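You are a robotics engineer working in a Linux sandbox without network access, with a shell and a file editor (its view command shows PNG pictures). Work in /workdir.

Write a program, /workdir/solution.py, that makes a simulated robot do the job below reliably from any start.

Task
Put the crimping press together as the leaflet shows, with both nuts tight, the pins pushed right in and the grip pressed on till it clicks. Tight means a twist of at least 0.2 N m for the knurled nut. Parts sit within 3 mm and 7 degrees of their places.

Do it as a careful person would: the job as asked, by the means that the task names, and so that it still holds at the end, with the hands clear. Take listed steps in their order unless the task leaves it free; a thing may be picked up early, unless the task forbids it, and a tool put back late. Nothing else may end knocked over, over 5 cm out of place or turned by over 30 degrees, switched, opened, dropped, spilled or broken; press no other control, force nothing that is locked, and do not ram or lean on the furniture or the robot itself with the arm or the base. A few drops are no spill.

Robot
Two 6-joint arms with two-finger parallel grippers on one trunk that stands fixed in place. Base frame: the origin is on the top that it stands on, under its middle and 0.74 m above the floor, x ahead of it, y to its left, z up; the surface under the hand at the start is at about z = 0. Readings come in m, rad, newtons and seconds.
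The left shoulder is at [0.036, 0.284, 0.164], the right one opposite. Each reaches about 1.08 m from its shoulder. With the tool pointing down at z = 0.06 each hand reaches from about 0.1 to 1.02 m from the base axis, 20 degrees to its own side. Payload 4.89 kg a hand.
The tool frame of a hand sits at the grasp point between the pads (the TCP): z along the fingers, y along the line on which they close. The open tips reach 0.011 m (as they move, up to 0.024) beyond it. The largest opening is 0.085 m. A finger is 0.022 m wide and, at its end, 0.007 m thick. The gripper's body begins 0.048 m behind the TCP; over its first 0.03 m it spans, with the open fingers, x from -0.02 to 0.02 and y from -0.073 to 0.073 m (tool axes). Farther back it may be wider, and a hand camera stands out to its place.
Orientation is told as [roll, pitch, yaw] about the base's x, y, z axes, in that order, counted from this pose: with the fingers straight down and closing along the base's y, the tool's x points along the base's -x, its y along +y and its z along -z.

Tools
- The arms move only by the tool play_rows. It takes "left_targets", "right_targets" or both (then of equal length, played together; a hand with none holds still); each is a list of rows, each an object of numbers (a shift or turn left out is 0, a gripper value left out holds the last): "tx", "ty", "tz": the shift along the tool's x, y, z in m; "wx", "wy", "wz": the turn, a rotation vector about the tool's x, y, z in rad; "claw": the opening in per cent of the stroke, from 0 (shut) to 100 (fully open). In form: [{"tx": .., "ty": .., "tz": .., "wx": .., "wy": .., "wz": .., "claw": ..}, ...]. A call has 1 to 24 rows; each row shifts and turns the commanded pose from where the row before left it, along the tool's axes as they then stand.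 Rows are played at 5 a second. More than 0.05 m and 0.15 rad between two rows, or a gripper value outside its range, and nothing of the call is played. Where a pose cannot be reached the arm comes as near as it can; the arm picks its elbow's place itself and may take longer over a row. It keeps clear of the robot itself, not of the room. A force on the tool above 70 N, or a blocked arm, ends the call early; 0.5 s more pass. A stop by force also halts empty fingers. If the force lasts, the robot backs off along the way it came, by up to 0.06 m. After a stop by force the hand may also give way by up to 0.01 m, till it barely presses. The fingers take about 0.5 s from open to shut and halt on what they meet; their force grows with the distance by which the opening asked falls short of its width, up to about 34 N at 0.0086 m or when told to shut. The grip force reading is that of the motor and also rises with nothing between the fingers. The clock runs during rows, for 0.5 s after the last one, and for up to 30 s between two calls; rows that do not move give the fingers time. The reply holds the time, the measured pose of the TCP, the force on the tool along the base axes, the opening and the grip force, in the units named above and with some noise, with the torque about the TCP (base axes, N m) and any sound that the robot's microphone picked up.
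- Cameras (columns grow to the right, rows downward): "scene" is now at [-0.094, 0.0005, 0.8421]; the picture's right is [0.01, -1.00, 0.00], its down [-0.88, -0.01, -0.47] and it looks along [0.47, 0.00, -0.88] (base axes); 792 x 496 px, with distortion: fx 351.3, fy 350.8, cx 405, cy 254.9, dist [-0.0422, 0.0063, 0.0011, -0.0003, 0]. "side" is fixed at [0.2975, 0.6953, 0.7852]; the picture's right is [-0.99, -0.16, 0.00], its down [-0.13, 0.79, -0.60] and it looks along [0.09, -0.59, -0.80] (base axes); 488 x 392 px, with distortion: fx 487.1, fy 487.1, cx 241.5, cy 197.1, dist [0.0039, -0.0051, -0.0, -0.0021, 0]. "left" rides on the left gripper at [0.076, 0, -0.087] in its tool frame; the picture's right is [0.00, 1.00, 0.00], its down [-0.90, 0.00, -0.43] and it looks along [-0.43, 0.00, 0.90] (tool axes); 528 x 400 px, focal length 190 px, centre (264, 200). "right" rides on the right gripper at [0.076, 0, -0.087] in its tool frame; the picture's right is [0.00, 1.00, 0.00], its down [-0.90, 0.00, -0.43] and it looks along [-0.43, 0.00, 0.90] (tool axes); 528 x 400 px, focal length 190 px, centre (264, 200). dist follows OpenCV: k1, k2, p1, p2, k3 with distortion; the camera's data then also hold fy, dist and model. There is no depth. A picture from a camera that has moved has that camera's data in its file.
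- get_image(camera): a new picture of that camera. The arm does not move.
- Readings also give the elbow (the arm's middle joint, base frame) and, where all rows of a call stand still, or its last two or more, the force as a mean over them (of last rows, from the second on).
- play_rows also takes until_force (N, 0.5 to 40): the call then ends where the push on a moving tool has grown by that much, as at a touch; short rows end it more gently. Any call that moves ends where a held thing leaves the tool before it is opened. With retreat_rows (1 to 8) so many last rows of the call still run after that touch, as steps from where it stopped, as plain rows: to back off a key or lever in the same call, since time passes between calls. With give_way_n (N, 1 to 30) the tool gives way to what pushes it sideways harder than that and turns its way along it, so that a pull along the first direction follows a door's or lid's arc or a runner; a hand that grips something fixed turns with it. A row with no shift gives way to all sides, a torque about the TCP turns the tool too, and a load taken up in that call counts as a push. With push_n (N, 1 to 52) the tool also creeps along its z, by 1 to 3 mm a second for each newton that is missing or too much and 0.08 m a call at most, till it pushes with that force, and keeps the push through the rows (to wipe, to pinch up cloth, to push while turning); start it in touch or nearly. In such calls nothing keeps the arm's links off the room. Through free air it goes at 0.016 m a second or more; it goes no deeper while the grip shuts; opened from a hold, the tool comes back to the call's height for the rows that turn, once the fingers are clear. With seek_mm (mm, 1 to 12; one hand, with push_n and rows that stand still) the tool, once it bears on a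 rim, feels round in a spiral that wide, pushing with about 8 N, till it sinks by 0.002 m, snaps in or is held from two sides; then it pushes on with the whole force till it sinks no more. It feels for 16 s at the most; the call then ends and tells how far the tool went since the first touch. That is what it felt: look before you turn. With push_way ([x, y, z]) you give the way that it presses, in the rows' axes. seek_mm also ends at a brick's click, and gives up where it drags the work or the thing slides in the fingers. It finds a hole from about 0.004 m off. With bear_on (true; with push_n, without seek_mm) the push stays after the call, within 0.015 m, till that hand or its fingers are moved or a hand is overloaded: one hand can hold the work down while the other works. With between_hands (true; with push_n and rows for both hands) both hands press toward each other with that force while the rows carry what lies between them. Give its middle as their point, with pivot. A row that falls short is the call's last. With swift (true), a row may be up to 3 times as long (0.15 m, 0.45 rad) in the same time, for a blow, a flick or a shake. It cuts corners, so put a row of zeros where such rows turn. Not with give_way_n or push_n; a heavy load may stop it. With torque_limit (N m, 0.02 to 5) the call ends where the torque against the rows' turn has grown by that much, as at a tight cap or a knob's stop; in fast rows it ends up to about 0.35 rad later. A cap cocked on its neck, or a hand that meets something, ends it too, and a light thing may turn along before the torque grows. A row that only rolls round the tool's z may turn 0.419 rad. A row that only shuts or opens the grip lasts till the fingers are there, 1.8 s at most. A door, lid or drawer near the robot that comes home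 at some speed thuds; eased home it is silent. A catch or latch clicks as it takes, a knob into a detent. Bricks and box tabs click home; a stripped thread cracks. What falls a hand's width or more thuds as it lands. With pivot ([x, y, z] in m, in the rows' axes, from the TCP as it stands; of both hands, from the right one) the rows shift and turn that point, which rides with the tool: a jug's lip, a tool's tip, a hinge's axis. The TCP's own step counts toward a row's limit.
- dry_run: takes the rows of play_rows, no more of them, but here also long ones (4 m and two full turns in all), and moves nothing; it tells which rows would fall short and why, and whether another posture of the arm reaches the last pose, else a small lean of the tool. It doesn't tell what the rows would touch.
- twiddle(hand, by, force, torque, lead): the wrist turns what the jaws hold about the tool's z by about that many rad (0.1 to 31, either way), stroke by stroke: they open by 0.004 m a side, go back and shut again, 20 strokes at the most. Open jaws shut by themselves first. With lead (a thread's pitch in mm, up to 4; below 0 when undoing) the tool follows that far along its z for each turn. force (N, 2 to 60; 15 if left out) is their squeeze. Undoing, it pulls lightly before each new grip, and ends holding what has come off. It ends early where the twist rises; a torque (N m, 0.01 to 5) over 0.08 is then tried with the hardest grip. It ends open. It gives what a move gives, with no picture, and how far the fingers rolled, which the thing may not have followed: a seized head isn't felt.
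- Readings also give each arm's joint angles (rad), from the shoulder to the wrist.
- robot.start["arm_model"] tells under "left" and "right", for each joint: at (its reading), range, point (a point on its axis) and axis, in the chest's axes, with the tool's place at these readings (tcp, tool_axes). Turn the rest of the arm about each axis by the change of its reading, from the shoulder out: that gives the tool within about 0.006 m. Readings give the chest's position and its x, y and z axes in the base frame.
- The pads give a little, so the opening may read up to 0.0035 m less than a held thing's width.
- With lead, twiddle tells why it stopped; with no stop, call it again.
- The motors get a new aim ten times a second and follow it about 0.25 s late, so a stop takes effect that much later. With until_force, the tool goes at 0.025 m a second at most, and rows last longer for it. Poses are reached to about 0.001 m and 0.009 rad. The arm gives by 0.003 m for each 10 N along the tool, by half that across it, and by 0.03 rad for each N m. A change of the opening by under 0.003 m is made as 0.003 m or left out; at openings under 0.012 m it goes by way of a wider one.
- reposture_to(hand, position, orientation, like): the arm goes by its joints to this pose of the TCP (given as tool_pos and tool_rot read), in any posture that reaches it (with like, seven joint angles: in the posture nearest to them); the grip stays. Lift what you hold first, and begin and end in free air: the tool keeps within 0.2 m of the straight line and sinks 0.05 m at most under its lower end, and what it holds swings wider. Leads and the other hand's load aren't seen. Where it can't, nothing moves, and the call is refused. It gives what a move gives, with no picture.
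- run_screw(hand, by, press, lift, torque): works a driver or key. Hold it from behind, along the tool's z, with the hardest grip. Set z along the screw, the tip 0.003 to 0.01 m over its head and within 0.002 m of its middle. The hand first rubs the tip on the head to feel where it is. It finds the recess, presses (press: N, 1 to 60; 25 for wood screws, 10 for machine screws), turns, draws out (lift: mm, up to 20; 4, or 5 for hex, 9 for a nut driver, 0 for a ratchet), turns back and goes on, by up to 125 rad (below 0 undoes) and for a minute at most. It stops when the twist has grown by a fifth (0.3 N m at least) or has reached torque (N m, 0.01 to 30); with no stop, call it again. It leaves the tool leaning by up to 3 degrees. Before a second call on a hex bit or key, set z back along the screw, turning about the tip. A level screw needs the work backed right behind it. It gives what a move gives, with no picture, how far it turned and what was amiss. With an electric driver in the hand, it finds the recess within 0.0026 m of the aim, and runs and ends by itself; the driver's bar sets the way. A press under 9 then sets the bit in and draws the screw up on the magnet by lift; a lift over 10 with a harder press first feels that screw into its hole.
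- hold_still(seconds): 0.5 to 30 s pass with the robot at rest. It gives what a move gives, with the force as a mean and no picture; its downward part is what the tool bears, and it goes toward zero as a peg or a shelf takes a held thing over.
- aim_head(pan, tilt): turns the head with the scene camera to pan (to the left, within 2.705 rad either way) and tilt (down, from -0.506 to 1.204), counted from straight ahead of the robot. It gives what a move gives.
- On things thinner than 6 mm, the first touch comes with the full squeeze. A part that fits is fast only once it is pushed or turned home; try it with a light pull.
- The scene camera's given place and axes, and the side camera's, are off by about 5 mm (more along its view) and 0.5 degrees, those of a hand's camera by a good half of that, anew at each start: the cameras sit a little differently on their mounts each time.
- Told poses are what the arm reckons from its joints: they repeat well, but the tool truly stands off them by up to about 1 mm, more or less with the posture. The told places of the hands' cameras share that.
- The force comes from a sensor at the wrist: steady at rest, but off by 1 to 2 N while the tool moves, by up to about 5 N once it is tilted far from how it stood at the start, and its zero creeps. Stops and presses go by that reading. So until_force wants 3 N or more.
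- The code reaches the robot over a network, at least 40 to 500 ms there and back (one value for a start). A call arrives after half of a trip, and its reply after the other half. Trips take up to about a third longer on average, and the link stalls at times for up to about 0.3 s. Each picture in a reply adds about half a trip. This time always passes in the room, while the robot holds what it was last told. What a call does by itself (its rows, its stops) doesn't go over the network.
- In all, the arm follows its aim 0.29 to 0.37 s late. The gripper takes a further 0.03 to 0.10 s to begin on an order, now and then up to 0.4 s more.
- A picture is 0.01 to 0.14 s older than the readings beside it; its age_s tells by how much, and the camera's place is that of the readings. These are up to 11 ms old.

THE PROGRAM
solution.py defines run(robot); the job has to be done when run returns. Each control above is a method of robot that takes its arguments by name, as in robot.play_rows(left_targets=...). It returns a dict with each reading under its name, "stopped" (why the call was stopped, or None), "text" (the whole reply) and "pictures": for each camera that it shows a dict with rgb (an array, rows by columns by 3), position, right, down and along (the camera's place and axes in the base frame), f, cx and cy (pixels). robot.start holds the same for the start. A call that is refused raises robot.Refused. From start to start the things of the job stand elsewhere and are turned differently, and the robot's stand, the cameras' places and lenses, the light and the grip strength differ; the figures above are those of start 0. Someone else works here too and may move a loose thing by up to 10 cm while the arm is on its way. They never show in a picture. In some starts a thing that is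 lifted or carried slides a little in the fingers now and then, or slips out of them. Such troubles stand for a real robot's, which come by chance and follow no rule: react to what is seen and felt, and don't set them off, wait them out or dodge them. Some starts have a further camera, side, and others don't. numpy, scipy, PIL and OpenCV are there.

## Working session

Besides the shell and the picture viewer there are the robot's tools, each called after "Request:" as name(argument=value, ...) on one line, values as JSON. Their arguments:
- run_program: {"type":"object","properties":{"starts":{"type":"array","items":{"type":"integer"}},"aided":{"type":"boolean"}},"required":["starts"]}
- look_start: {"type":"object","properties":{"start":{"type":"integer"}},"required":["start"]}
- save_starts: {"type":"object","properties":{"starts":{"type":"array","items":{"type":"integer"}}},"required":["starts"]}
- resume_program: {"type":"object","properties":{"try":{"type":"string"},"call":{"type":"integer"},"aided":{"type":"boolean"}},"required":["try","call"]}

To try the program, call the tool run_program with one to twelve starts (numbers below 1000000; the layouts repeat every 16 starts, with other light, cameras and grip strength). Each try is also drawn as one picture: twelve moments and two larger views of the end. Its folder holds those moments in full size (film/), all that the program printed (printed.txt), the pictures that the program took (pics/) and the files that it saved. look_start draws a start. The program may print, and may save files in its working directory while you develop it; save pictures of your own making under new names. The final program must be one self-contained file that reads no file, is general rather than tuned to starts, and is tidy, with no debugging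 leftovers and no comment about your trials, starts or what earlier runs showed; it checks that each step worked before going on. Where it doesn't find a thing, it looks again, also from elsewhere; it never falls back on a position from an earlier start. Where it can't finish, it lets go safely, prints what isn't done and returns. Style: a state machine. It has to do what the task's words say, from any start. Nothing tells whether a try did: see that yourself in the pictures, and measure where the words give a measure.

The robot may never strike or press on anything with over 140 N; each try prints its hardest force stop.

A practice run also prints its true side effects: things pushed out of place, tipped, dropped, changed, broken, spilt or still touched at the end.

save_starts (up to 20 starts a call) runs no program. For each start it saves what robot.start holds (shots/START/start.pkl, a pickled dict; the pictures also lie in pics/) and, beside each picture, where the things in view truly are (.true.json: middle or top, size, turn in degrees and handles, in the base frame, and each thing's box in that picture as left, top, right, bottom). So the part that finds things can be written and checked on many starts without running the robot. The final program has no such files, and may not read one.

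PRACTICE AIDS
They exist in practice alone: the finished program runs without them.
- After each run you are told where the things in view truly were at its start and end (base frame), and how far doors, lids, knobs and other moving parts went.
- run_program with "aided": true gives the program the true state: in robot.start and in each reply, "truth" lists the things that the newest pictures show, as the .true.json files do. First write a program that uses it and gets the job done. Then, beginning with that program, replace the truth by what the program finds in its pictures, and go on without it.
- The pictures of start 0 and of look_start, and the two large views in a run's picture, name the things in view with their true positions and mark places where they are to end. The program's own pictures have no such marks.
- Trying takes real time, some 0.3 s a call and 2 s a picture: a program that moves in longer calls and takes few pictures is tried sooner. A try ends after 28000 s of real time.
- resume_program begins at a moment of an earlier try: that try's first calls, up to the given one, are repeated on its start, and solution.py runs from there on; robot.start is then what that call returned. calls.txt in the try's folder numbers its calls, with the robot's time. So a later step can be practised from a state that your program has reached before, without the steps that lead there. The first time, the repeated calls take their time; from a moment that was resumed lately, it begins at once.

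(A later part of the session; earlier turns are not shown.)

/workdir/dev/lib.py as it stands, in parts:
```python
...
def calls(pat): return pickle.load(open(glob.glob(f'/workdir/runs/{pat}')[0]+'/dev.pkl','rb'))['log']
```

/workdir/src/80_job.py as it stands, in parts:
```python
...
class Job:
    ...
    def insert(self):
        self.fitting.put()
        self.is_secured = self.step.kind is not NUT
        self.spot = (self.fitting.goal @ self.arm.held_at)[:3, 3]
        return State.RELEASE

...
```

```bash
cd /workdir; cat src/55_find.py
```

```text
# ---------------------------------------------------------------- finding the kit and its parts

CELL = 3.0
PLAN = np.stack(np.mgrid[-60:750:CELL, -660:660:CELL, :1], -1)[:, :, 0]


def bar_peaks(plan, length, width, yaws, count):
    """The places where a bar of that size fits a plan view best: (share of it filled, pose) pairs."""
    half = int(np.hypot(length, width) / 2 / CELL) + 5
    around = CELL * np.stack(np.mgrid[-half:half + 1, -half:half + 1, :1], -1)[:, :, 0]
    scores = []
    for yaw in yaws:
        x, y, _ = np.moveaxis(apply(turn(-yaw * Z), around), 2, 0)
        outside = np.maximum(abs(x) - length / 2, abs(y) - width / 2)
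        inner, rim = outside < 0, (outside > 4) & (outside < 14)
        scores.append(cv2.filter2D(np.float32(plan), -1, inner / inner.sum() - 0.7 * rim / rim.sum(),
                                   borderType=cv2.BORDER_CONSTANT))
    best, peaks = np.max(scores, 0), []
    for _ in range(count):
        i, j = np.unravel_index(best.argmax(), best.shape)
        peaks.append((best[i, j], pose(PLAN[i, j]) @ turn(yaws[np.argmax([s[i, j] for s in scores])] * Z)))
        cv2.circle(best, (int(j), int(i)), int(max(18, length / 3) / CELL), -1, -1)
    return peaks


def find_base(shot):
    """The press frame, to about a centimetre, from the green of the base in the head camera's picture; or None."""
    local = (PLAN + BASE_TOP * Z - 1000 * shot['position']) @ np.stack([shot['right'], shot['down'], shot['along']], 1)
    lens = np.array([[shot['f'], 0, shot['cx']], [0, shot.get('fy', shot['f']), shot['cy']], [0, 0, 1]])
    pixels = cv2.projectPoints(local.reshape(-1, 3), np.zeros(3), np.zeros(3), lens, shot.get('dist'))[0]
    green = sample(colour_cues(shot['rgb'])['green'], pixels.reshape(*PLAN.shape[:2], 2)) * (local[..., 2] > 0)
    share, T = bar_peaks(green, 104, 200, np.arange(-60, 61, 2) * DEG, 1)[0]
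    return T @ shift(x=10) if share > 0.4 else None


def calibrate(frame, pictures):
    """Fit the press frame and the cameras' mounts to the base, the board and each hand's own finger pads."""
    mounts, pads = list({id(p.mount): p.mount for p in pictures}.values()), []
    for mount in mounts:
        own = [p for p in pictures if p.mount is mount]
        fingers, shifts = Shape([pad(own[0].opening, s) for s in SIDES]), lattice(1.5, 9, 9, 12)
        pads += [Sighting(p, fingers, Estimate(np.eye(4)), None, p.tool) for p in own]
        offset = shifts[sum(s.support(shifts, every=4) for s in pads[-len(own):]).argmax()]
        mount.change(np.r_[-offset @ mount.about[:3, :3], 0, 0, 0])
    guesses, shifts = [frame @ turn(yaw * DEG * Z) for yaw in (-2, 0, 2)], lattice(2.5, 26, 26, 0)
    scores = np.array([sum(Sighting(p, BASE, Estimate(T)).support(shifts, every=7) for p in pictures) for T in guesses])
    k, j = np.unravel_index(scores.argmax(), scores.shape)
    base = Estimate(pose(shifts[j]) @ guesses[k], (10, 10, 0.3, 1e-3, 1e-3, 0.1))
    sightings = [Sighting(p, BASE, base) for p in pictures]
    board = [Sighting(p, BOARD, base, [(BASE, base.pose)], weight=0.3) for p in pictures]
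    adjust(sightings + board + pads, [base] + mounts, (5, 4, 3, 2, 2))
    return base.pose if agreement(sightings)[1] > 0.1 else None


class Guess(namedtuple('Guess', 'evidence share kind pose flat')):
    """A pose in which a part may lie; the share is its evidence for each pixel of its edges."""

    @property
    def centre(self):
        return apply(self.pose, self.kind.shape.middle)


FLAT, FREE = (5, 5, 0.4, 0.004, 0.004, 0.3), (5, 5, 4, 0.25, 0.25, 0.3)


def strongest(guesses):
    return max(guesses, key=lambda guess: guess.evidence)


def overlap(a, b):
    """Whether two parts, or guesses of them, take the same room."""
    inner = 0.75 * a.kind.shape.skin[::3] + 0.25 * np.r_[a.kind.shape.middle, 0]
    return b.kind.shape.gap(b.pose, placed(a.pose, inner), 1.0) < 0


def is_within(spot, guess):
    return np.linalg.norm(placed(guess.pose, guess.kind.shape.skin)[:, :2] - spot[:2], axis=1).min() < 7


class Finder:
    """Finds parts in a set of pictures."""

    def __init__(self, world, pictures):
        self.world, self.pictures = world, pictures
        for picture in pictures:
            picture.wood = [(BOARD, world.frame)]

    def views_of(self, centre, skip, count=4):
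        """The nearest pictures that show a place, each with the bodies that may stand in the way."""
        bodies = self.world.bodies([TABLE, BOARD, *skip])
        around, views = centre + lattice(8, 8, 8, 0), []
        for p in sorted(self.pictures, key=lambda p: np.linalg.norm(p.pose[:3, 3] - centre)):
            if len(views) < count and p.shows(around, bodies).mean() > 0.5:
                views.append(p)
        return views, bodies

    def spots(self, kind, count):
        """Where the pictures agree on something of that kind's colour and size that is not yet accounted for."""
        low, high = kind.shape.corners.min(0), kind.shape.corners.max(0)
        length = (high - low).max()
        ground = self.world.ground(PLAN)
        heights = (8, 25, 46) if kind is PUNCH else (12,)
        votes, weights = np.zeros((2, len(heights)) + ground.shape)
        for p in self.pictures:
            known = p.cover(p.bodies + self.world.bodies([TABLE, BOARD, BASE]) + [(POSTS, self.world.frame)])
            open_ = 1 - np.float32(cv2.dilate(known, np.ones((5, 5), np.uint8)))
            cue = p.cues[kind.colour] * (1 - p.cover([(BASE, self.world.frame)]) if kind.colour in ('green', 'steel') else 1)
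            for k, height in enumerate(heights):
                local = apply(inverse(p.pose), PLAN + (ground + height)[..., None] * Z)
                pixels = p.project(local)
                weight = sample(open_, pixels) * (250 / np.linalg.norm(local, axis=2)) ** 3
                votes[k] += weight * sample(np.float32(cue), pixels)
                weights[k] += weight
        plans = votes / (weights + 0.12) * self.world.is_open(PLAN)
        if length > 100:
            return [T for share, T in bar_peaks(plans[0], length, 30 if kind.colour != 'steel' else 14,
                                                np.arange(0, 180, 3) * DEG, 2) if share > 0.1]
        return [T for share, T in bar_peaks(np.mean(plans, 0) + np.max(plans, 0), 22, 22, [0], count) if share > 0.2]

    def rest_poses(self, kind, spot, usual):
        """The usual, or the other, ways in which a part may lie over a spot: (pose, spread) pairs."""
        shape, centre = kind.shape, spot[:3, 3]
        outward, gap = self.world.board_edge(centre)
        found = []
        for k, (down, period) in enumerate(kind.downs):
            level = swing(down, -Z)
            if shape.radius > 60:
                long_axis = heading(level[:3, :3] @ Y)
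                yaws = heading(spot[:3, 0]) - long_axis + np.add.outer(np.arange(0, period, np.pi), [-0.04, 0, 0.04]).ravel()
            else:
                yaws = np.arange(0, period, 18 * DEG) if period else [0.0]
            leans = (0, 18, 36) if gap < 18 and k == 0 and shape.radius < 30 else (0,)
            for yaw, lean in itertools.product(yaws, [lean for lean in leans if usual == (k + lean == 0)]):
                T = pose(centre) @ turn(cross(Z, outward) * lean * DEG) @ turn(yaw * Z) @ level @ pose(-shape.middle)
                if lean or gap > 18:
                    found.append((self.world.dropped(shape, T), FREE if lean else FLAT))
                else:
                    found += [(shift(z=z - apply(T, shape.corners)[:, 2].min()) @ T, FLAT) for z in (0, BOARD_TOP)]
        return found

    def refine(self, kind, T, spread, views, bodies):
        estimate = Estimate(T, spread, pose(apply(T, kind.shape.middle)))
        sightings = [Sighting(p, kind.shape, estimate, bodies) for p in views]
        adjust(sightings, [estimate], (3, 2) if spread is FLAT else (5, 3, 3, 2))
        evidence, share = agreement(sightings, kind.colour)
        trust = (1 - 0.1 * (spread is FREE)) * (1 - 0.1 * np.clip(abs(self.world.gap_to_rest(kind, estimate.pose)) - 1.5, 0, 6))
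        return Guess(evidence * trust, share * trust, kind, estimate.pose, spread is FLAT)

    def identify(self, kind, guesses, views, span, tries=3):
        """The best pose for a kind among guesses that lie close together."""
        shifts, ranked = lattice(max(2, span / 6), span, span, 0), []
        for T, spread in guesses:
            support = sum(Sighting(p, kind.shape, Estimate(T), None).support(shifts, kind.colour, 3) for p in views[0][:3])
            ranked.append((-support.max(), len(ranked), pose(shifts[support.argmax()]) @ T, spread))
        return strongest(self.refine(kind, T, spread, *views) for _, _, T, spread in sorted(ranked)[:tries])

    def examine(self, kinds, spot, skip=()):
        """For each kind, its best pose at a spot.  Other ways to lie are tried where the usual one fits badly."""
        centre = spot[:3, 3] * (1, 1, 0)
        views = self.views_of(centre + (self.world.ground(centre) + 14) * Z, skip)
        if not views[0]:
            return []
        found = {}
        for usual in (True, False):
            for kind in kinds:
                guess = self.identify(kind, self.rest_poses(kind, spot, usual), views, kind.leeway, 2 if usual else 4)
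                found[kind] = strongest([guess, found.get(kind, guess)])
            best = strongest(found.values())
            found[best.kind] = strongest([best, self.refine(best.kind, best.pose, FREE, *views)])
            if best.share > 0.55 and found[best.kind] is best:
                break
        return list(found.values())

    def at_home(self, kind, skip=()):
        """The best pose for a part in its holder, where it may also have tipped."""
        homes = [self.world.frame @ home for home in kind.homes]
        views = (self.views_of(apply(homes[0], kind.shape.middle) + 10 * Z, [HOLDERS, *skip])[0],
                 self.world.bodies([TABLE, BOARD, *skip]))
        return strongest(self.refine(kind, home, FREE if k else FLAT, *views) for k, home in enumerate(homes))

    def search(self, kinds):
        """Add the parts of these kinds that the world lacks and that the pictures show."""
        world = self.world
        for kind in [k for k in kinds if k.homes and world.lacks(k)]:
            guess = self.at_home(kind)
            if guess.share > world.least_share(kind, guess.pose):
                world.things.append(Thing(kind, guess.pose, guess.flat))
        for group in SEARCH_ORDER:
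            wanted = [k for k in group if k in kinds and world.lacks(k)]
            if not wanted:
                continue
            places = []
            for spot in self.spots(wanted[0], sum(map(world.lacks, wanted)) + (6 if PUNCH in wanted else 2)):
                if not any(is_within(spot[:3, 3], g) for place in places for g in place if g.share > 0.45):
                    places.append(self.examine(wanted, spot))
                if sum(strongest(place).share > 0.45 for place in places if place) >= sum(map(world.lacks, wanted)):
                    break
            self.assign(wanted, [place for place in places if place])

    def assign(self, kinds, places):
        """Give each lacking part the place that makes the best whole."""
        world, apart = self.world, []
        for place in sorted(places, key=lambda place: -strongest(place).evidence):
            if not any(overlap(strongest(place), strongest(other)) for other in apart):
                apart.append(place)
        slots = [k for k, kind in enumerate(kinds) for _ in range(world.lacks(kind))]
        worth = np.array([[max(place[k].share, 0) * (place[k].evidence / max(strongest(place).evidence, 1)) for k in slots]
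                          for place in apart]).reshape(-1, len(slots))
        for i, j in zip(*linear_sum_assignment(worth, maximize=True)):
            guess = apart[i][slots[j]]
            if guess.share > world.least_share(guess.kind, guess.pose) and not any(overlap(guess, thing) for thing in world.things):
                world.things.append(Thing(guess.kind, guess.pose, guess.flat))
```

```bash
cd /workdir; for s in 2 6; do echo "=== $s"; cut -c1-220 runs/014_start$s/printed.txt; done
```

```text
=== 2
  [30 52s] survey [319.88 -65.02   0.28] lacks []
  [30 52s] == anvil die  left cost 2.5 hold 0.0 lean 0->0 short 0.0 [423. 214.  20.]
  [34 90s] refit 1 193 0.55 [-0.67 -0.48  0.02] 0.0 True
  [37 96s] grip 23.9 24 <[-0.09  0.5   0.33] [-4 -3  3]> [0.1 0.1 0.8] 22.9
  [40 104s] TRUE held [-0.31  0.2   0.6 ] tilt 0 0.3
  [40 104s] frame 0.33 [ 0.52  0.09 -0.09] [ 0.17 -1.39 -0.67]
  [40 104s] in hand 174 179 0.51 0.54 drift 1.6 <[ 2.94  0.09 -3.14] [ 4 29  2]>
  [44 110s] level <[ 0.09 -0.57 -0.17] [ 1 -2 -3]> [-0.1  0.1  0.3]
  [45 112s] advance 35 left 35.19 <[0.   0.24 0.29] [ 1 -2  6]> [-0.7  0.4 -0.1] [-0.05 -0.02  0.01]
  [46 114s] advance 4.0 left 3.99 <[0.   0.18 0.14] [ 1 -2  6]> [-0.4  0.5 -1.1] [-0.08 -0.03  0.02]
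  [47 116s] advance -5.8 left 0.99 <[ 0.   -0.12  0.25] [1 5 4]> [-0.3  0.8 -0.8] [-0.08  0.06  0.04]
  [50 120s] frame 0.34 [ 0.47 -0.28 -0.29] [-0.71 -3.44 -1.1 ]
  [50 120s] check [169.08   0.58   0.45] [173.29   0.6    0.68]
the anvil die is in
  [50 120s] == die pin  left cost 4.2 hold 1.4 lean 0->0 short 0.0 [463. 115.  57.]
  [52 125s] refit 1 48 0.45 [ 0.14 -0.23 -0.05] 0.0 True
  [55 130s] grip 13.9 14 <[-0.29 -0.11  0.47] [ 1 -4 -5]> [0.  0.  0.3] 22.5
  [58 137s] TRUE held [ 0.23  0.43 -0.17] tilt 0 0.1
  [58 137s] frame 0.3 [ 0.53 -0.21 -0.03] [ 0.78 -1.49  1.5 ]
  [58 137s] in hand 71 85 0.54 0.62 drift 0.5 <[ 1.92  0.19 -1.84] [  1 -31   7]>
  [60 140s] advance 17 left 16.82 <[ 0.45 -0.3  -0.  ] [ 2  0 -3]> [ 0.2  0.5 -0.2] [-0.08  0.05  0.  ]
  [61 142s] advance 10 left 13.22 <[-0.14 -0.4   0.  ] [0 1 6]> [0.1 0.6 0. ] [-0.06  0.12  0.  ]
  [62 143s] advance 10 left 13.12 <[ 0.   0.1 -0. ] [0 1 6]> [0.3 0.5 0.2] [-0.01  0.12  0.  ]
  [63 147s] seek stopped in row 2 (left hand): it sank and bears again, or is held from two sides; the commanded pose is now the measured one left -0.08 <[ 0.72  0.6  -0.  ] [ 3 -4  6]>
  [64 150s] advance -11.078754907655 left -4.48 <[-0.99 -0.4   0.  ] [ 2 -2 -2]> [-2.6  4.6 18. ] [ 0.06 -0.03  0.02]
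  [65 152s] advance -17.48051773003738 left -4.68 <[-0.99 -0.5   0.  ] [ 2 -2 -4]> [-2.8  8.2 32.8] [0.16 0.1  0.03]
INSERT: the die pin stopped -4.7 mm short of its place
  [68 156s] TRUE held [ 0.37 -0.18 -4.69] tilt 0 0.2
  [68 156s] frame 0.28 [ 0.52 -0.39 -0.35] [ 0.9  -1.26 -0.23]
  [68 156s] in hand 34 89 0.25 0.6 drift 4.0 <[ 2.42 -0.17  2.35] [ -2 -43  -5]>
  [70 162s] frame 0.33 [-0.02  1.67  0.88] [ 6.24  2.42 -2.01]
  [70 162s] witness 34 103 0.21 0.55 <[ 1.11 -0.11  4.29] [  3 -56  -6]>
the die pin has slid in the fingers
  [74 179s] advance -25 left 0.01 <[-0.61  1.59 -0.04] [-4 -2  6]> [0.4 0.  0.9] [-0.03  0.02  0.  ]
  [76 183s] == die pin  left cost 6.7 hold 1.4 lean 0->0 short 0.0 [250. 265.  25.]
  [80 194s] refit 2 125 0.5 [ 0.2   2.02 -0.35] 0.1 True
  [83 200s] grip 13.9 14 <[0.08 0.62 0.42] [ 2 -3 -2]> [ 0.3 -0.1  0.3] 23.1
  [87 210s] TRUE held [-0.63 -0.04 -0.62] tilt 0 0.1
  [87 210s] frame 0.35 [ 0.36 -0.34 -0.36] [-1.98  0.78  1.41]
  [87 210s] in hand 55 81 0.41 0.63 drift 0.8 <[ 3.11  0.17 -6.68] [ 3 89 -1]>
  [89 213s] advance 17 left 16.74 <[ 0.36 -0.11 -0.  ] [ 3  0 -1]> [ 0.3 -0.4 -0.6] [0.05 0.05 0.01]
  [90 215s] advance 10 left 10.14 <[-0.34 -0.23  0.  ] [-6 -1 -1]> [-0.1  0.6 -0.6] [-0.06  0.    0.03]
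  [91 216s] advance 4.0 left 4.84 <[-0.34 -0.34  0.  ] [-6 -1 -1]> [-0.1  0.3 -0.3] [-0.04 -0.01  0.01]
  [92 220s] advance -11.0 left -3.86 <[ 0.27  0.24 -0.  ] [-6  7 -1]> [-0.8  5.1 18.8] [ 0.07 -0.1   0.02]
  [93 222s] advance -16.85799383763147 left -4.46 <[ 0.37  0.13 -0.  ] [-2  5 -1]> [-2.5  8.  33.4] [0.21 0.06 0.01]
INSERT: the die pin stopped -4.5 mm short of its place
  [96 226s] TRUE held [-0.74 -0.55 -4.43] tilt 0 0.5
  [96 226s] frame 0.37 [ 0.21 -0.32 -0.52] [-0.6   2.51  1.72]
  [96 226s] in hand 18 81 0.13 0.54 drift 4.9 <[3.42 0.07 1.92] [  3 -43   0]>
the die pin has slid in the fingers
  [100 242s] advance -25 left -3.09 <[1.68 0.07 0.07] [-4  0 10]> [0.1 0.4 0.6] [-0.06  0.04  0.01]
  [102 245s] == die pin  right cost 5.1 hold 1.4 lean 0->0 short 0.0 [ 270. -395.   26.]
  [109 264s] refit 2 99 0.42 [-4.8   0.39 -0.83] 4.1 False
  [113 273s] grip 13.9 14 <[ 0.14 -0.29 -0.11] [-6  4 -1]> [0.5 0.2 0. ] 22.8
  [116 281s] TRUE held [-1.36  0.34  0.23] tilt 3 0.3
  [116 281s] frame 0.32 [ 0.45 -0.23  0.38] [ 0.96 -2.95  0.4 ]
  [116 281s] in hand 49 66 0.4 0.52 drift 1.7 <[-0.09  0.13 -6.36] [  4 152  -1]>
  [118 288s] frame 0.34 [ 0.29 -0.74 -0.87] [-1.74 -1.64  2.14]
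  [118 288s] witness 67 81 0.41 0.5 <[2.25 0.2  0.3 ] [  6 -68   1]>
the die pin has slid in the fingers
  [122 304s] advance -25 left -0.4 <[0.71 0.17 0.18] [-1  0  2]> [ 1.  -0.5  0.3] [ 0.04  0.1  -0.01]
  [124 308s] == die pin  right cost 7.7 hold 1.4 lean 10->10 short 0.0 [ 270. -395.   26.]
  [128 319s] refit 2 77 0.36 [-1.89 -0.1  -0.17] 0.0 True
  [131 325s] grip 13.9 14 <[-0.02  0.23 -0.27] [-2 -4  3]> [0.8 0.  0.1] 22.9
  [135 336s] TRUE held [ 0.02  0.22 -0.02] tilt 0 0.3
  [135 336s] frame 0.46 [-0.2   0.6  -0.31] [5.39 5.29 1.5 ]
  [135 336s] in hand 45 52 0.39 0.42 drift 1.1 <[ 2.98 -0.7  -9.8 ] [-16  16   1]>
  [137 339s] advance 17 left 17.44 <[-0.1   0.06 -0.02] [-4  0  4]> [ 0.4  0.5 -0.3] [-0.07  0.07 -0.01]
  [138 341s] advance 10 left 9.44 <[0.14 0.2  0.02] [-2  0 -4]> [ 0.1  0.7 -0.5] [-0.1   0.   -0.02]
  [139 342s] advance 4.0 left 4.05 <[0.36 0.22 0.06] [-2  0 -4]> [ 0.1  0.8 -0.5] [-0.12  0.02  0.  ]
  [140 346s] advance -11.0 left -2.15 <[ 0.69 -0.25  0.12] [-2  2 -4]> [0.2 0.3 0.9] [-0.07 -0.01 -0.01]
  [143 349s] frame 0.46 [-0.4   0.7  -0.15] [7.11 5.41 0.19]
  [143 349s] check [26.49  0.36 -0.15] [26.94  0.37 -1.07]
the die pin is in
  [143 349s] == spring seat  left cost 6.5 hold 0.6 lean 10->30 short 4.0 [202.  81.  10.]
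  [149 368s] refit 2 178 0.53 [ 0.54 -0.98  0.57] 2.8 True
  [152 373s] grip 23.9 24 <[ 0.42  0.04 -0.09] [ 0 -1 -2]> [ 0.5 -0.2  1.5] 22.5
  [155 379s] TRUE held [ 0.81  0.16 -0.32] tilt 1 0.1
  [155 379s] frame 0.45 [ 0.42 -0.7  -1.42] [-2.46  1.7  -2.52]
  [155 379s] in hand 136 147 0.65 0.68 drift 0.5 <[0.1  0.12 1.69] [ 5  4 -2]>
  [157 385s] frame 0.39 [-0.06 -1.18 -0.63] [-1.5  -0.77 -2.39]
  [157 385s] witness 209 212 0.62 0.63 <[0.05 0.15 0.  ] [ 3 34 -2]>
  [160 393s] advance 126.0 left 126.19 <[0.32 0.23 0.18] [ 1  5 -8]> [0.6 1.6 1.7] [-0.19 -0.02  0.09]
  [161 395s] advance 119.0 left 117.89 <[ 0.22 -0.34  0.13] [ 4 -4  4]> [0.5 1.6 1.9] [-0.18 -0.03  0.1 ]
  [162 396s] advance 95.0 left 93.79 <[ 0.28 -0.36  0.16] [ 5 -4  2]> [0.8 2.5 1.6] [-0.28  0.02  0.16]
  [163 398s] advance 88.0 left 87.59 <[ 0.1  -0.14  0.06] [ 2 -4  2]> [-0.5  5.1  2.6] [-0.14 -0.07  0.09]
  [164 400s] advance 4.0 left 62.49 <[-0.02  0.04 -0.01] [ 2 -2  2]> [0.4 2.2 0.7] [-0.17  0.07  0.1 ]
  [165 402s] advance 4.0 left 36.79 <[-0.12 -0.02 -0.07] [ 2 -2  2]> [-0.2  2.5  0.4] [-0.18  0.02  0.08]
  [166 414s] seek stopped in row 2 (left hand): it sank and bears again, or is held from two sides; the commanded pose is now the measured one left 3.19 <[0.1  0.49 0.06] [-4  1 30]>
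  [169 418s] frame 0.44 [ 0.33 -0.43 -0.59] [-0.5   1.24 -0.91]
  [169 418s] check [49.81  0.53  0.15] [49.29  0.49 10.91]
the spring seat is in
not done: spring seat, return spring, return spring, guide bush, guide bush, ram plate, crimping punch, thrust cap, press head, knurled nut, knurled nut, cam lever, pivot pin, grip
clock 417.9 real 676 cpu 81
=== 6
  [30 54s] survey [320.28 -65.32  -0.05] lacks []
  [30 54s] == anvil die  right cost 2.5 hold 0.0 lean 0->0 short 0.0 [223. -16.  19.]
  [33 89s] refit 1 191 0.54 [ 0.17 -0.74  0.11] 0.0 True
  [36 95s] grip 24.1 24 <[-0.54  0.33 -0.08] [-2  1  0]> [ 0.2 -0.3  0.4] 23.7
  [39 101s] TRUE held [ 0.35 -0.35 -0.71] tilt 0 0.3
  [39 101s] frame 0.33 [0.42 0.17 0.27] [ 0.27 -0.85 -1.97]
  [39 101s] in hand 147 190 0.42 0.49 drift 1.4 <[-3.17 -0.01  3.31] [10 31 14]>
  [41 108s] frame 0.32 [-0.7  -0.33 -0.37] [-0.38  1.67  1.13]
  [41 108s] witness 149 217 0.28 0.41 <[-2.58 -0.01  1.89] [10 39 13]>
the anvil die has slid in the fingers
  [45 123s] advance -25 left 2.75 <[ 0.83 -0.16 -0.03] [0 6 2]> [0.6 1.2 0.7] [-0.07  0.08 -0.01]
  [47 127s] == anvil die  left cost 2.1 hold 0.0 lean 0->0 short 0.0 [250. 185.  20.]
  [51 137s] refit 1 176 0.51 [ 0.8   0.49 -0.07] 0.1 True
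  [54 143s] grip 24.1 24 <[-0.1  -0.22 -0.1 ] [-5  0 -4]> [-0.6 -0.3  0.9] 23.9
ALIGN: the anvil die slipped from the fingers
  [63 159s] search [251.87 185.13 166.46] lacks []
  [63 159s] == anvil die  left cost 2.2 hold 0.0 lean 0->0 short 0.0 [251. 178.  19.]
  [68 180s] refit 2 356 0.52 [-0.55 -0.03  0.7 ] 0.1 True
  [71 186s] grip 24.1 24 <[ 0.1   0.39 -0.38] [-1  3  5]> [-0.8 -0.3  1.2] 23.7
  [74 193s] TRUE held [-0.72 -0.1  -0.01] tilt 0 0.2
  [74 193s] frame 0.24 [ 0.43  0.19 -0.36] [0.48 0.13 1.57]
  [74 193s] in hand 115 136 0.35 0.58 drift 6.1 <[-1.86  0.03  4.43] [  2 469   0]>
  [78 199s] level <[-0.36  0.   -0.44] [-5  2  3]> [ 1.1 -0.1  0.4]
  [79 201s] advance 35 left 35.24 <[ 0.   -0.5  -0.18] [ 4 -6  3]> [-0.4 -0.2  0.6] [0.08 0.08 0.01]
  [80 203s] advance 4.0 left 4.24 <[ 0.   -0.23 -0.15] [ 2 -6  3]> [-0.6 -0.3 -0.1] [ 0.12  0.02 -0.02]
  [81 205s] advance -5.8 left 1.04 <[ 0.   -0.13 -0.15] [3 0 1]> [-0.4  0.   0.1] [0.08 0.03 0.  ]
  [84 209s] frame 0.26 [-0.01  0.26 -0.72] [ 0.33 -2.27 -1.88]
  [84 209s] check [149.69   0.54  -0.53] [149.69   0.54  -0.53]
the anvil die is in
  [84 209s] == die pin  left cost 4.2 hold 1.4 lean 0->0 short 0.0 [463. 115.  57.]
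  [86 214s] refit 1 43 0.4 [ 0.32 -0.11 -0.05] 0.0 True
  [89 219s] grip 13.9 14 <[ 0.02 -0.18  0.31] [ 0  1 -1]> [ 0.3  0.1 -0.2] 24.5
  [92 226s] TRUE held [ 0.16 -0.14 -0.22] tilt 0 0.1
  [92 226s] frame 0.21 [ 0.35 -0.04 -0.24] [ 1.35 -2.26  0.11]
  [92 226s] in hand 74 83 0.55 0.59 drift 1.0 <[ 5.34 -0.18 -7.69] [-2 81 -5]>
  [94 229s] advance 17 left 16.58 <[ 0.25 -0.44  0.  ] [-2  2  5]> [-0.3 -0.2  0.2] [ 0.02 -0.05  0.01]
  [95 230s] advance 10 left 10.57 <[-0.12  0.36 -0.  ] [ 7  4 -3]> [-0.2 -0.1  0.5] [ 0.03 -0.02  0.01]
  [96 232s] advance 4.0 left 4.17 <[-0.1   0.16 -0.  ] [ 7  4 -3]> [ 0.2 -0.6  0.2] [ 0.08  0.04 -0.01]
  [97 236s] advance -11.0 left -4.03 <[-0.87  0.26 -0.  ] [ 5  0 -4]> [ 0.4 -0.8  1.8] [0.11 0.06 0.01]
  [100 240s] frame 0.21 [ 0.43 -0.02 -0.21] [-0.16 -2.65 -0.77]
  [100 240s] check [57.69  0.5   0.13] [57.44  0.5   0.87]
the die pin is in
  [100 240s] == spring seat  left cost 5.8 hold 0.6 lean 14->30 short 4.0 [203.  90.  11.]
  [104 254s] refit 2 147 0.45 [ 0.36 -0.6   0.05] 2.9 True
  [107 260s] grip 23.1 24 <[ 0.25 -0.48  0.39] [4 1 6]> [ 0.1 -0.2  0.4] 23.7
  [110 267s] TRUE held [ 0.31  0.78 -0.48] tilt 4 179.8
  [110 267s] frame 0.4 [ 0.51 -0.63  0.02] [-0.34  0.65  1.67]
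  [110 267s] in hand 69 79 0.37 0.4 drift 0.5 <[ 0.13  0.1  -2.76] [ -4 -14   1]>
  [112 272s] frame 0.41 [ 0.47 -0.43 -0.21] [-0.17 -1.65 -2.78]
  [112 272s] witness 129 155 0.42 0.51 <[-0.24  0.02 -0.83] [-3  5  0]>
  [115 281s] advance 126.0 left 125.75 <[0.29 0.2  0.16] [-2  3 -1]> [-0.4 -0.6  0.4] [ 0.07 -0.09  0.01]
  [116 282s] advance 119.0 left 118.45 <[0.38 0.31 0.21] [-2  3 -1]> [-1.  -0.4  0. ] [ 0.04 -0.14  0.03]
  [117 284s] advance 95.0 left 94.25 <[0.39 0.14 0.22] [-1 -6  1]> [-1.9  0.4  0.2] [-0.05 -0.24  0.08]
  [118 286s] advance 88.0 left 87.15 <[0.48 0.65 0.27] [-2 -3 -1]> [-2.8  0.7  1. ] [ 0.09 -0.03  0.  ]
  [119 288s] advance 4.0 left 81.15 <[0.48 0.35 0.27] [-4 -3 -1]> [-0.1  0.3 -0.6] [-0.04  0.02  0.04]
  [120 290s] advance 4.0 left 53.75 <[-0.08  0.34 -0.04] [0 3 3]> [-0.2  0.7 -1.4] [ 0.02 -0.02  0.03]
  [121 303s] seek None left 8.45 <[-0.06  0.29 -0.03] [ 0 -4  3]>
  [122 304s] advance 4.0 left 3.35 <[-0.08 -0.09 -0.05] [-2  5  4]> [-0.3  0.8  0.4] [-0.04 -0.02  0.08]
  [125 308s] frame 0.42 [ 0.18 -0.03 -0.24] [ 0.86  2.08 -0.96]
  [125 308s] check [34.81  0.46  0.05] [35.11  0.47  3.03]
the spring seat is in
not done: spring seat, return spring, return spring, guide bush, guide bush, ram plate, crimping punch, thrust cap, press head, knurled nut, knurled nut, cam lever, pivot pin, grip
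clock 307.7 real 523 cpu 76
```

```bash
cd /workdir; for s in 3 8 9 10; do echo "=== $s"; cut -c1-200 runs/014_start$s/printed.txt | head -60; done
```

```text
=== 3
  [30 50s] survey [320.39 -64.87  -0.17] lacks []
  [30 50s] == anvil die  left cost 2.2 hold 0.0 lean 0->0 short 0.0 [221.  80.  21.]
  [34 88s] refit 1 141 0.41 [-1.77  0.93 -0.22] 0.1 True
  [37 93s] grip 24.1 24 <[-0.36  0.12  0.31] [-1  3 -1]> [ 0.3  0.3 -0.3] 37.3
  [40 98s] TRUE held [-1.36 -0.45  0.08] tilt 0 0.1
  [40 98s] frame 0.2 [ 0.22  0.27 -0.87] [ 1.47 -3.01  1.02]
  [40 98s] in hand 107 132 0.31 0.5 drift 5.9 <[ 2.36 -0.09  3.54] [   3 -440   -2]>
  [44 104s] level <[-0.12 -0.12 -1.56] [-4  3  0]> [ 0.3 -0.3  0.3]
  [45 106s] advance 35 left 35.38 <[ 0.   -0.13 -0.07] [ 3 -3  0]> [-0.2  0.  -0.5] [-0.01  0.15  0.01]
  [46 108s] advance 4.0 left 4.58 <[-0.   -0.46  0.03] [ 1 -1  0]> [-0.8  0.5 -0.5] [0.02 0.06 0.01]
  [47 110s] advance -5.8 left 1.38 <[-0.   -0.46  0.14] [1 5 0]> [-0.7  0.1 -0.1] [0.05 0.02 0.01]
  [50 113s] frame 0.21 [ 0.04  0.09 -1.17] [ 0.19 -2.5  -1.89]
  [50 113s] check [136.86   0.48   0.46] [136.86   0.48   0.46]
the anvil die is in
  [50 113s] == die pin  left cost 4.2 hold 1.4 lean 0->0 short 0.0 [463. 115.  57.]
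  [52 118s] refit 1 37 0.34 [-0.59 -0.58 -0.04] 0.0 True
  [55 123s] grip 14.0 14 <[-0.63  0.42  0.13] [-1 -5  5]> [0.6 0.5 0. ] 37.7
  [58 129s] TRUE held [-0.5  -0.57 -0.78] tilt 0 0.3
  [58 129s] frame 0.2 [ 0.39 -0.01 -1.16] [ 2.54 -1.28 -1.04]
  [58 129s] in hand 60 70 0.45 0.53 drift 1.4 <[ 3.61 -0.12 -2.21] [ -6 -71   3]>
  [60 132s] advance 17 left 16.47 <[ 0.24 -0.44 -0.  ] [ 2  5 -5]> [ 0.3  0.  -0.5] [0.01 0.07 0.01]
  [61 134s] advance 10 left 13.17 <[ 0.44 -0.05 -0.  ] [-7 -3  4]> [-0.2  0.1 -0.9] [0.01 0.17 0.  ]
  [62 135s] advance 10 left 10.67 <[ 0.1  -0.11 -0.  ] [-7 -4  4]> [ 0.1  0.4 -0.3] [-0.06  0.09  0.03]
  [63 136s] advance 4.0 left 4.37 <[ 0.22 -0.02 -0.  ] [-7 -4  4]> [ 0.6 -0.1 -0.5] [0.02 0.11 0.02]
  [64 139s] advance -11.0 left 0.77 <[ 0.02 -0.23 -0.  ] [-7 -4  4]> [0.7 0.6 0.7] [-0.06  0.13  0.04]
  [67 142s] frame 0.16 [ 0.66  0.23 -0.73] [ 0.77 -5.36 -0.98]
  [67 142s] check [47.57  0.42  0.1 ] [47.73  0.42  0.86]
the die pin is in
  [67 142s] == spring seat  left cost 5.0 hold 0.0 lean 0->0 short 54.0 [279.  79.  15.]
  [69 150s] refit 1 78 0.41 [-0.03 -0.21 -0.31] 0.0 True
  [72 155s] grip 23.5 24 <[-0.77  0.16  0.29] [ 1 -4  6]> [0.5 0.1 0.2] 37.5
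  [75 161s] TRUE held [ 0.59  0.16 -0.44] tilt 0 0.2
  [75 161s] frame 0.23 [ 1.61 -0.46 -2.14] [-1.08 -3.63 -1.95]
  [75 161s] in hand 76 123 0.3 0.5 drift 1.0 <[ 3.42 -0.17 -5.1 ] [  1 -56   0]>
  [77 164s] advance 126.0 left 126.93 <[ 0.56 -0.28 -0.  ] [-3 -2 -2]> [0.4 0.2 0.1] [-0.02  0.07  0.01]
  [78 166s] advance 119.0 left 118.43 <[-0.7   0.83  0.  ] [ 6 -3 -2]> [-0.2  0.8 -0.1] [-0.09 -0.01  0.  ]
  [79 167s] advance 95.0 left 94.43 <[-0.71  0.46  0.  ] [ 6 -3 -2]> [0.  0.1 0. ] [-0.04  0.04  0.01]
  [80 169s] advance 88.0 left 94.33 <[-0.7   0.46  0.  ] [ 6 -3 -2]> [0.5 0.3 0.4] [-0.05  0.08  0.01]
  [81 170s] advance 88.0 left 94.33 <[ 0.  0. -0.] [ 6 -3 -2]> [0.6 0.2 0.3] [-0.04  0.08  0.  ]
  [82 177s] seek stopped in row 2 (left hand): it sank and bears again, or is held from two sides; the commanded pose is now the measured one left 50.24 <[ 2.78  0.25 -0.01] [ 9  0 -2]>
  [85 180s] frame 0.23 [ 1.49 -0.46 -1.95] [ -1.07 -10.04  -1.51]
  [85 180s] check [ 8.15  0.1  -0.19] [ 8.45  0.11 -2.94]
  [85 180s] frame 0.23 [ 1.49 -0.46 -1.95] [ -1.07 -10.04  -1.51]
  [85 180s] check [ 8.15  0.1  -0.19] [ 8.45  0.11 -2.94]
the spring seat is in
not done: spring seat, return spring, return spring, guide bush, guide bush, ram plate, crimping punch, thrust cap, press head, knurled nut, knurled nut, cam lever, pivot pin, grip
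clock 180.3 real 384 cpu 66
=== 8
  [30 56s] survey [320.21 -64.86   0.03] lacks []
  [30 56s] == anvil die  left cost 8.6 hold 0.6 lean 10->10 short 0.0 [211. 277.  20.]
  [34 97s] refit 1 191 0.57 [-0.25 -0.7  -0.3 ] 0.1 True
PICK: the fingers met something over the anvil die
SEARCH: the left hand did not get through: out of reach
SEARCH: the left hand did not get through: out of reach
SEARCH: the left hand did not get through: out of reach
SEARCH: the left hand did not get through: out of reach
SEARCH: the left hand did not get through: out of reach
SEARCH: the left hand did not get through: out of reach
SEARCH: the left hand did not get through: out of reach
SEARCH: the left hand did not get through: out of reach
SEARCH: the left hand did not get through: out of reach
SEARCH: the left hand did not get through: out of reach
SEARCH: the left hand did not get through: out of reach
not done: anvil die, die pin, spring seat, spring seat, return spring, return spring, guide bush, guide bush, ram plate, crimping punch, thrust cap, press head, knurled nut, knurled nut, cam lever, pi
clock 137.0 real 261 cpu 54
=== 9
  [30 58s] survey [320.14 -14.91  -0.43] lacks []
  [30 58s] == anvil die  left cost 9.8 hold 0.6 lean 10->10 short 0.0 [227. 313.  19.]
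  [34 99s] refit 1 159 0.47 [ 0.15 -0.12  0.02] 0.1 True
  [37 106s] grip 24.1 24 <[ 0.06 -0.05 -0.04] [-1  1 -3]> [-0.4  0.4  1.2] 29.1
  [41 117s] TRUE held [-0.72  0.05 -1.25] tilt 0 0.1
  [41 117s] frame 0.22 [ 0.45  0.33 -0.67] [ 1.3   3.81 -0.6 ]
  [41 117s] in hand 121 152 0.37 0.46 drift 4.7 <[1.31 0.08 3.91] [  4 -51  -3]>
  [45 125s] level <[-0.12 -0.6  -0.31] [ 5 -3 -3]> [ 0.5  0.4 -0.1]
  [46 126s] advance 35 left 34.84 <[0.01 0.5  0.07] [0 6 8]> [-0.8  0.7  0.8] [-0.12 -0.07 -0.03]
  [47 129s] advance 4.0 left 3.64 <[-0.01  0.14 -0.04] [0 6 8]> [-0.5  1.2  0.1] [-0.18 -0.02 -0.03]
  [48 131s] advance -5.8 left 1.03 <[0.01 0.24 0.05] [-1  7  6]> [-1.5  0.5 -0.2] [-0.08 -0.03  0.06]
  [51 135s] frame 0.21 [ 0.72  0.39 -0.33] [ 3.14 -1.68  2.94]
  [51 135s] check [150.19   0.54   0.78] [152.47   0.59  -1.56]
the anvil die is in
  [51 135s] == die pin  left cost 4.0 hold 1.4 lean 0->0 short 0.0 [463. 165.  56.]
  [53 140s] refit 1 41 0.39 [0.24 0.02 0.07] 0.0 True
  [56 146s] grip 14.0 14 <[ 0.12 -0.01  0.18] [ 2  5 -2]> [0.3 0.1 0.1] 29.1
  [59 153s] TRUE held [ 0.32 -0.32  0.05] tilt 0 0.1
  [59 153s] frame 0.16 [ 0.64  0.47 -0.16] [-0.48 -1.47  0.76]
  [59 153s] in hand 61 72 0.47 0.56 drift 0.6 <[ 1.16 -0.36 -0.76] [-11 -44  -4]>
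  [61 157s] advance 17 left 16.68 <[ 0.59 -0.43  0.  ] [ 1  1 -4]> [ 0.4  0.6 -0.3] [-0.08  0.03  0.03]
  [62 159s] advance 10 left 10.18 <[-0.2  -0.12 -0.  ] [ 1  1 -4]> [-0.9  0.7  0.2] [-0.08  0.08  0.  ]
  [63 160s] advance 4.0 left 3.98 <[-0.09  0.09 -0.  ] [ 1  1 -4]> [-0.4  0.3 -0.4] [-0.05 -0.02  0.02]
  [64 164s] advance -11.0 left -4.32 <[-0.57 -0.01 -0.  ] [-1  0 -4]> [0.3 0.8 1. ] [-0.1   0.    0.03]
  [67 168s] frame 0.15 [ 0.97  0.43 -0.6 ] [-1.35 -1.98  1.26]
  [67 168s] check [52.84  0.47  0.15] [52.67  0.47  0.89]
the die pin is in
  [67 168s] == spring seat  left cost 5.1 hold 0.0 lean 0->0 short 54.0 [217.  56.  15.]
  [69 175s] refit 1 76 0.41 [ 0.48 -0.33 -0.26] 0.0 True
  [72 181s] grip 23.0 24 <[-0.01  0.35  0.69] [-3  5 -4]> [0.2 0.5 0.3] 28.9
  [75 188s] TRUE held [ 0.59 -0.37 -0.14] tilt 1 179.6
  [75 188s] frame 0.3 [ 0.84  0.54 -1.09] [-0.5  -4.27  3.74]
  [75 188s] in hand 77 107 0.37 0.51 drift 1.0 <[-2.72 -0.07  4.82] [  2 -85   2]>
  [77 191s] advance 126.0 left 125.75 <[ 0.27 -0.34  0.  ] [-5 -1  1]> [-0.1  1.   0.3] [-0.11 -0.01 -0.01]
  [78 193s] advance 119.0 left 118.65 <[ 0.61 -0.03  0.  ] [6 8 1]> [0.  0.9 0.4] [-0.11  0.    0.02]
  [79 195s] advance 95.0 left 94.95 <[ 0.12 -0.21  0.  ] [6 6 1]> [-0.1  0.2  0.8] [-0.01  0.02  0.01]
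  [80 197s] advance 88.0 left 87.45 <[ 0.15 -0.4   0.  ] [6 8 1]> [0.2 0.4 0.3] [-0.05  0.02  0.02]
  [81 199s] advance 54.0 left 54.15 <[ 0.11 -0.46  0.  ] [6 4 1]> [3.2 1.6 1.8] [-0.1  -0.07  0.01]
  [84 203s] frame 0.3 [ 0.06 -0.05 -0.82] [-0.63  0.02 -0.15]
  [84 203s] check [33.52  0.29  0.06] [33.62  0.29  0.95]
the spring seat is in
not done: spring seat, return spring, return spring, guide bush, guide bush, ram plate, crimping punch, thrust cap, press head, knurled nut, knurled nut, cam lever, pivot pin, grip
clock 203.2 real 394 cpu 66
=== 10
  [30 49s] survey [ 320.17 -114.96   -0.3 ] lacks []
  [30 49s] == anvil die  left cost 4.7 hold 0.6 lean 12->10 short 0.0 [201.  94.  17.]
  [36 91s] refit 2 313 0.44 [-1.31  0.34 -0.97] 0.5 True
  [39 96s] grip 23.9 24 <[ 0.56 -0.23  0.28] [ 2  2 -1]> [-0.6  0.3  0.8] 38.7
  [42 102s] TRUE held [ 0.45 -0.42 -0.68] tilt 0 0.2
  [42 102s] frame 0.26 [ 0.21  0.03 -0.25] [ 1.98 -2.17  2.16]
  [42 102s] in hand 161 169 0.51 0.64 drift 3.5 <[-0.08  0.28  4.71] [  27 -262    3]>
  [44 109s] frame 0.26 [ 0.02 -0.23  0.02] [-1.67 -0.72  1.91]
  [44 109s] witness 199 232 0.4 0.44 <[ 0.46  0.25 -1.5 ] [ 16 -21  -4]>
  [49 121s] level <[-1.24 -0.09  0.19] [ 2 -1  4]> [ 0.2 -0.1  0.5]
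  [50 122s] advance 35 left 35.02 <[-0.   -0.4   0.03] [ 1 -2 -3]> [-0.7  0.4  0.1] [-0.11 -0.03  0.02]
  [51 125s] advance 4.0 left 5.02 <[-0.07  0.14  0.32] [ 1 -2 -3]> [-1.2  0.2 -0.1] [-0.13 -0.06  0.  ]
  [52 127s] advance -5.8 left -0.59 <[-0.05  0.33  0.24] [0 4 0]> [-1.6  0.8 -0.4] [-0.17 -0.1   0.04]
  [55 130s] frame 0.27 [-0.05  0.02 -0.35] [-1.8   0.11 -2.23]
  [55 130s] check [184.83   0.67   0.13] [184.83   0.67   0.13]
the anvil die is in
  [55 130s] == die pin  left cost 4.3 hold 1.4 lean 0->0 short 0.0 [463.  66.  57.]
  [57 134s] refit 1 43 0.4 [-0.32 -0.78 -0.03] 0.0 True
  [60 139s] grip 14.0 14 <[-0.21  0.65  0.41] [ 1  3 -3]> [-0.1  0.1  0.4] 38.3
  [63 145s] TRUE held [-0.13  0.31 -0.33] tilt 0 0.0
  [63 145s] frame 0.29 [ 0.37  0.14 -0.08] [ 2.5  -2.08 -0.99]
  [63 145s] in hand 66 76 0.5 0.57 drift 0.7 <[ 2.34  0.34 -2.07] [  8 -29   5]>
  [65 148s] advance 17 left 16.46 <[-0.53 -0.38 -0.  ] [2 3 1]> [-0.2 -0.1 -0.4] [ 0.01 -0.03 -0.02]
  [66 150s] advance 10 left 10.16 <[ 0.59 -0.1   0.  ] [-5 -5  1]> [ 0.3 -0.9  0.2] [-0.07  0.03  0.01]
  [67 151s] advance 4.0 left 4.76 <[ 0.31 -0.11  0.  ] [-7 -5  1]> [-0.1  0.5  0.7] [-0.08 -0.01 -0.01]
  [68 154s] advance -11.0 left -0.14 <[ 0.23 -0.12  0.  ] [-2 -8  1]> [-0.1  0.   1.1] [-0.04 -0.02  0.  ]
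  [71 158s] frame 0.28 [ 0.51 -0.21 -0.39] [ 0.51 -3.2   0.29]
  [71 158s] check [58.8   0.52 -0.03] [58.41  0.52  0.71]
the die pin is in
  [71 158s] == spring seat  left cost 4.8 hold 0.0 lean 0->0 short 54.0 [288. 124.  15.]
  [73 165s] refit 1 114 0.6 [ 0.11 -0.09 -0.24] 0.0 True
  [76 170s] grip 23.9 24 <[-0.67  0.1   0.54] [-1  3 -2]> [-0.1  0.5  0.5] 39.0
  [79 176s] TRUE held [0.05 0.25 0.31] tilt 0 0.3
  [79 176s] frame 0.3 [ 1.21 -0.54 -1.58] [-3.12 -4.36 -1.36]
  [79 176s] in hand 116 143 0.46 0.57 drift 0.6 <[ 2.29  0.04 -2.71] [ -3 -55   0]>
  [81 179s] advance 126.0 left 125.49 <[0.08 0.53 0.  ] [2 2 2]> [-0.1  0.2  0.2] [-0.06 -0.01 -0.01]
  [82 180s] advance 119.0 left 119.09 <[ 0.51 -0.05  0.  ] [ 1 -7  2]> [-0.2 -0.4 -0.1] [ 0.07 -0.03  0.  ]
  [83 182s] advance 95.0 left 95.49 <[0.35 0.11 0.  ] [ 1 -7  2]> [-0.4  0.2 -0.1] [-0.04 -0.05  0.  ]
  [84 183s] advance 88.0 left 87.89 <[0.49 0.14 0.  ] [ 1 -7  2]> [0.2 0.  0.2] [-0.03  0.04  0.  ]
  [85 186s] advance 54.0 left 54.19 <[0.69 0.33 0.  ] [ 1 -4  2]> [-3.2  0.5  1.7] [-0.03  0.04  0.01]
  [88 189s] frame 0.3 [-0.   -0.38 -1.08] [-2.91 -0.69 -3.34]
  [88 189s] check [37.69  0.34  0.06] [41.02  0.35  0.96]
the spring seat is in
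not done: spring seat, return spring, return spring, guide bush, guide bush, ram plate, crimping punch, thrust cap, press head, knurled nut, knurled nut, cam lever, pivot pin, grip
clock 188.8 real 388 cpu 69
```

```bash
cd /workdir; cat > tmp/c1.py <<'E'
import sys; sys.path.insert(0,'dev')
from lib import *
L=calls(sys.argv[1]); a,b=int(sys.argv[2]),int(sys.argv[3])
for c in L:
    if a<=c[0]<=b:
        t=[l for l in c[3].split('\n') if not l.startswith(('chest','head',sys.argv[4] if len(sys.argv)>4 else 'zz'))]
        print(c[0],c[1],c[2],round(c[4],1),'|',' | '.join(t)[:900])
E
OMP_NUM_THREADS=1 python3 tmp/c1.py 014_start8 32 40 right; ls runs/014_start8 runs/014_start8/film
```

```text
32 play_rows {} 91.6 | clock: 91.6 | left_tool_pos: [0.4575, 0.3994, 0.3376] | left_tool_rot: [-0.004, 0.0, 0.003] | left_wrist_force: [-0.5, -0.4, 0.1] | left_mean force: [-0.43, -0.32, 0.04] | left_wrist_torque: [0.05, -0.08, 0.0] | left_opening: 0.0357 | left_grasp_force: 0.1 | left_joint angles: [-0.295, -0.279, 0.0, 1.831, 1.552, 1.567, -0.29] | left_elbow: [-0.0502, 0.3791, 0.573] | left joints allow a turn about the tool's z of: [2.618, -3.316]
33 play_rows {} 96.7 | clock: 96.7 | left_tool_pos: [0.2197, 0.2859, 0.1003] | left_tool_rot: [0.007, -0.18, -2.445] | left_wrist_force: [-0.2, -0.6, 1.1] | left_mean force: [-0.41, -0.45, 0.33] | left_wrist_torque: [0.12, -0.05, 0.01] | left_opening: 0.0357 | left_grasp_force: 0.1 | left_joint angles: [-0.161, -0.794, 0.0, 2.644, 1.7, 1.473, -2.611] | left_elbow: [-0.2381, 0.3651, 0.4621] | left joints allow a turn about the tool's z of: [0.349, -0.349]
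34 get_image {'camera': 'left'} 96.7 | taken
35 play_rows {} 98.5 | clock: 98.5 | left_tool_pos: [0.2192, 0.284, 0.0879] | left_tool_rot: [0.002, -0.173, -2.444] | left_wrist_force: [0.1, 0.0, 0.3] | left_wrist_torque: [0.04, 0.0, 0.02] | left_opening: 0.0357 | left_grasp_force: 0.1 | left_joint angles: [-0.138, -0.768, 0.0, 2.674, 1.759, 1.478, -2.588] | left_elbow: [-0.2319, 0.3719, 0.4699] | left joints allow a turn about the tool's z of: [0.349, -0.349]
36 play_rows {'until_force': 4.0} 101.2 | clock: 101.2 | left_tool_pos: [0.2143, 0.2796, 0.049] | left_tool_rot: [0.004, -0.173, -2.444] | left_wrist_force: [-0.4, -0.3, 0.7] | left_wrist_torque: [0.05, -0.07, 0.02] | left_opening: 0.0357 | left_grasp_force: 0.0 | left_joint angles: [-0.117, -0.691, 0.0, 2.766, 1.934, 1.475, -2.566] | left_elbow: [-0.2078, 0.3819, 0.4921] | left hand out of reach, approached as far as the arm can: row 9 (row 9: the arm would meet the robot's body; short by 0.005 m and 0.0 rad) | left joints allow a turn about the tool's z of: [0.349, -0.524]
37 play_rows {'until_force': 15.0} 104.4 | clock: 104.4 | left_tool_pos: [0.2209, 0.2852, 0.0974] | left_tool_rot: [0.004, -0.173, -2.444] | left_wrist_force: [-0.2, -0.1, 0.2] | left_wrist_torque: [0.02, -0.04, 0.01] | left_opening: 0.0357 | left_grasp_force: 0.0 | left_joint angles: [-0.143, -0.78, 0.0, 2.649, 1.724, 1.478, -2.594] | left_elbow: [-0.2348, 0.3699, 0.466] | left joints allow a turn about the tool's z of: [0.349, -0.349]
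38 play_rows {} 106.2 | clock: 106.2 | left_tool_pos: [0.2186, 0.2833, 0.1525] | left_tool_rot: [0.0, -0.082, -2.444] | left_wrist_force: [-0.3, -0.2, 0.3] | left_mean force: [-0.82, -0.09, 0.9] | left_wrist_torque: [0.03, -0.05, 0.0] | left_opening: 0.0357 | left_grasp_force: 0.1 | left_joint angles: [-0.061, -0.867, 0.0, 2.536, 1.604, 1.522, -2.505] | left_elbow: [-0.2631, 0.393, 0.439] | left joints allow a turn about the tool's z of: [0.524, -5.411]
39 get_image {'camera': 'left'} 106.2 | taken
40 play_rows {} 112.7 | clock: 112.7 | left_tool_pos: [0.2079, 0.2703, 0.1487] | left_tool_rot: [0.027, -0.073, 0.782] | left_wrist_force: [-0.5, 0.1, 0.5] | left_wrist_torque: [-0.01, -0.09, 0.0] | left_opening: 0.0357 | left_grasp_force: 0.0 | left_joint angles: [0.209, -0.838, 0.0, 2.562, 1.742, 1.646, 0.991] | left_elbow: [-0.25, 0.4788, 0.449] | left joints allow a turn about the tool's z of: [4.014, -1.92]
runs/014_start8:
calls.txt
dev.pkl
film
film.png
pics
printed.txt
solution.py

runs/014_start8/film:
00_0s.png
01_6s.png
02_17s.png
03_24s.png
04_39s.png
05_45s.png
06_90s.png
07_97s.png
08_113s.png
09_119s.png
10_134s.png
11_137s.png
```

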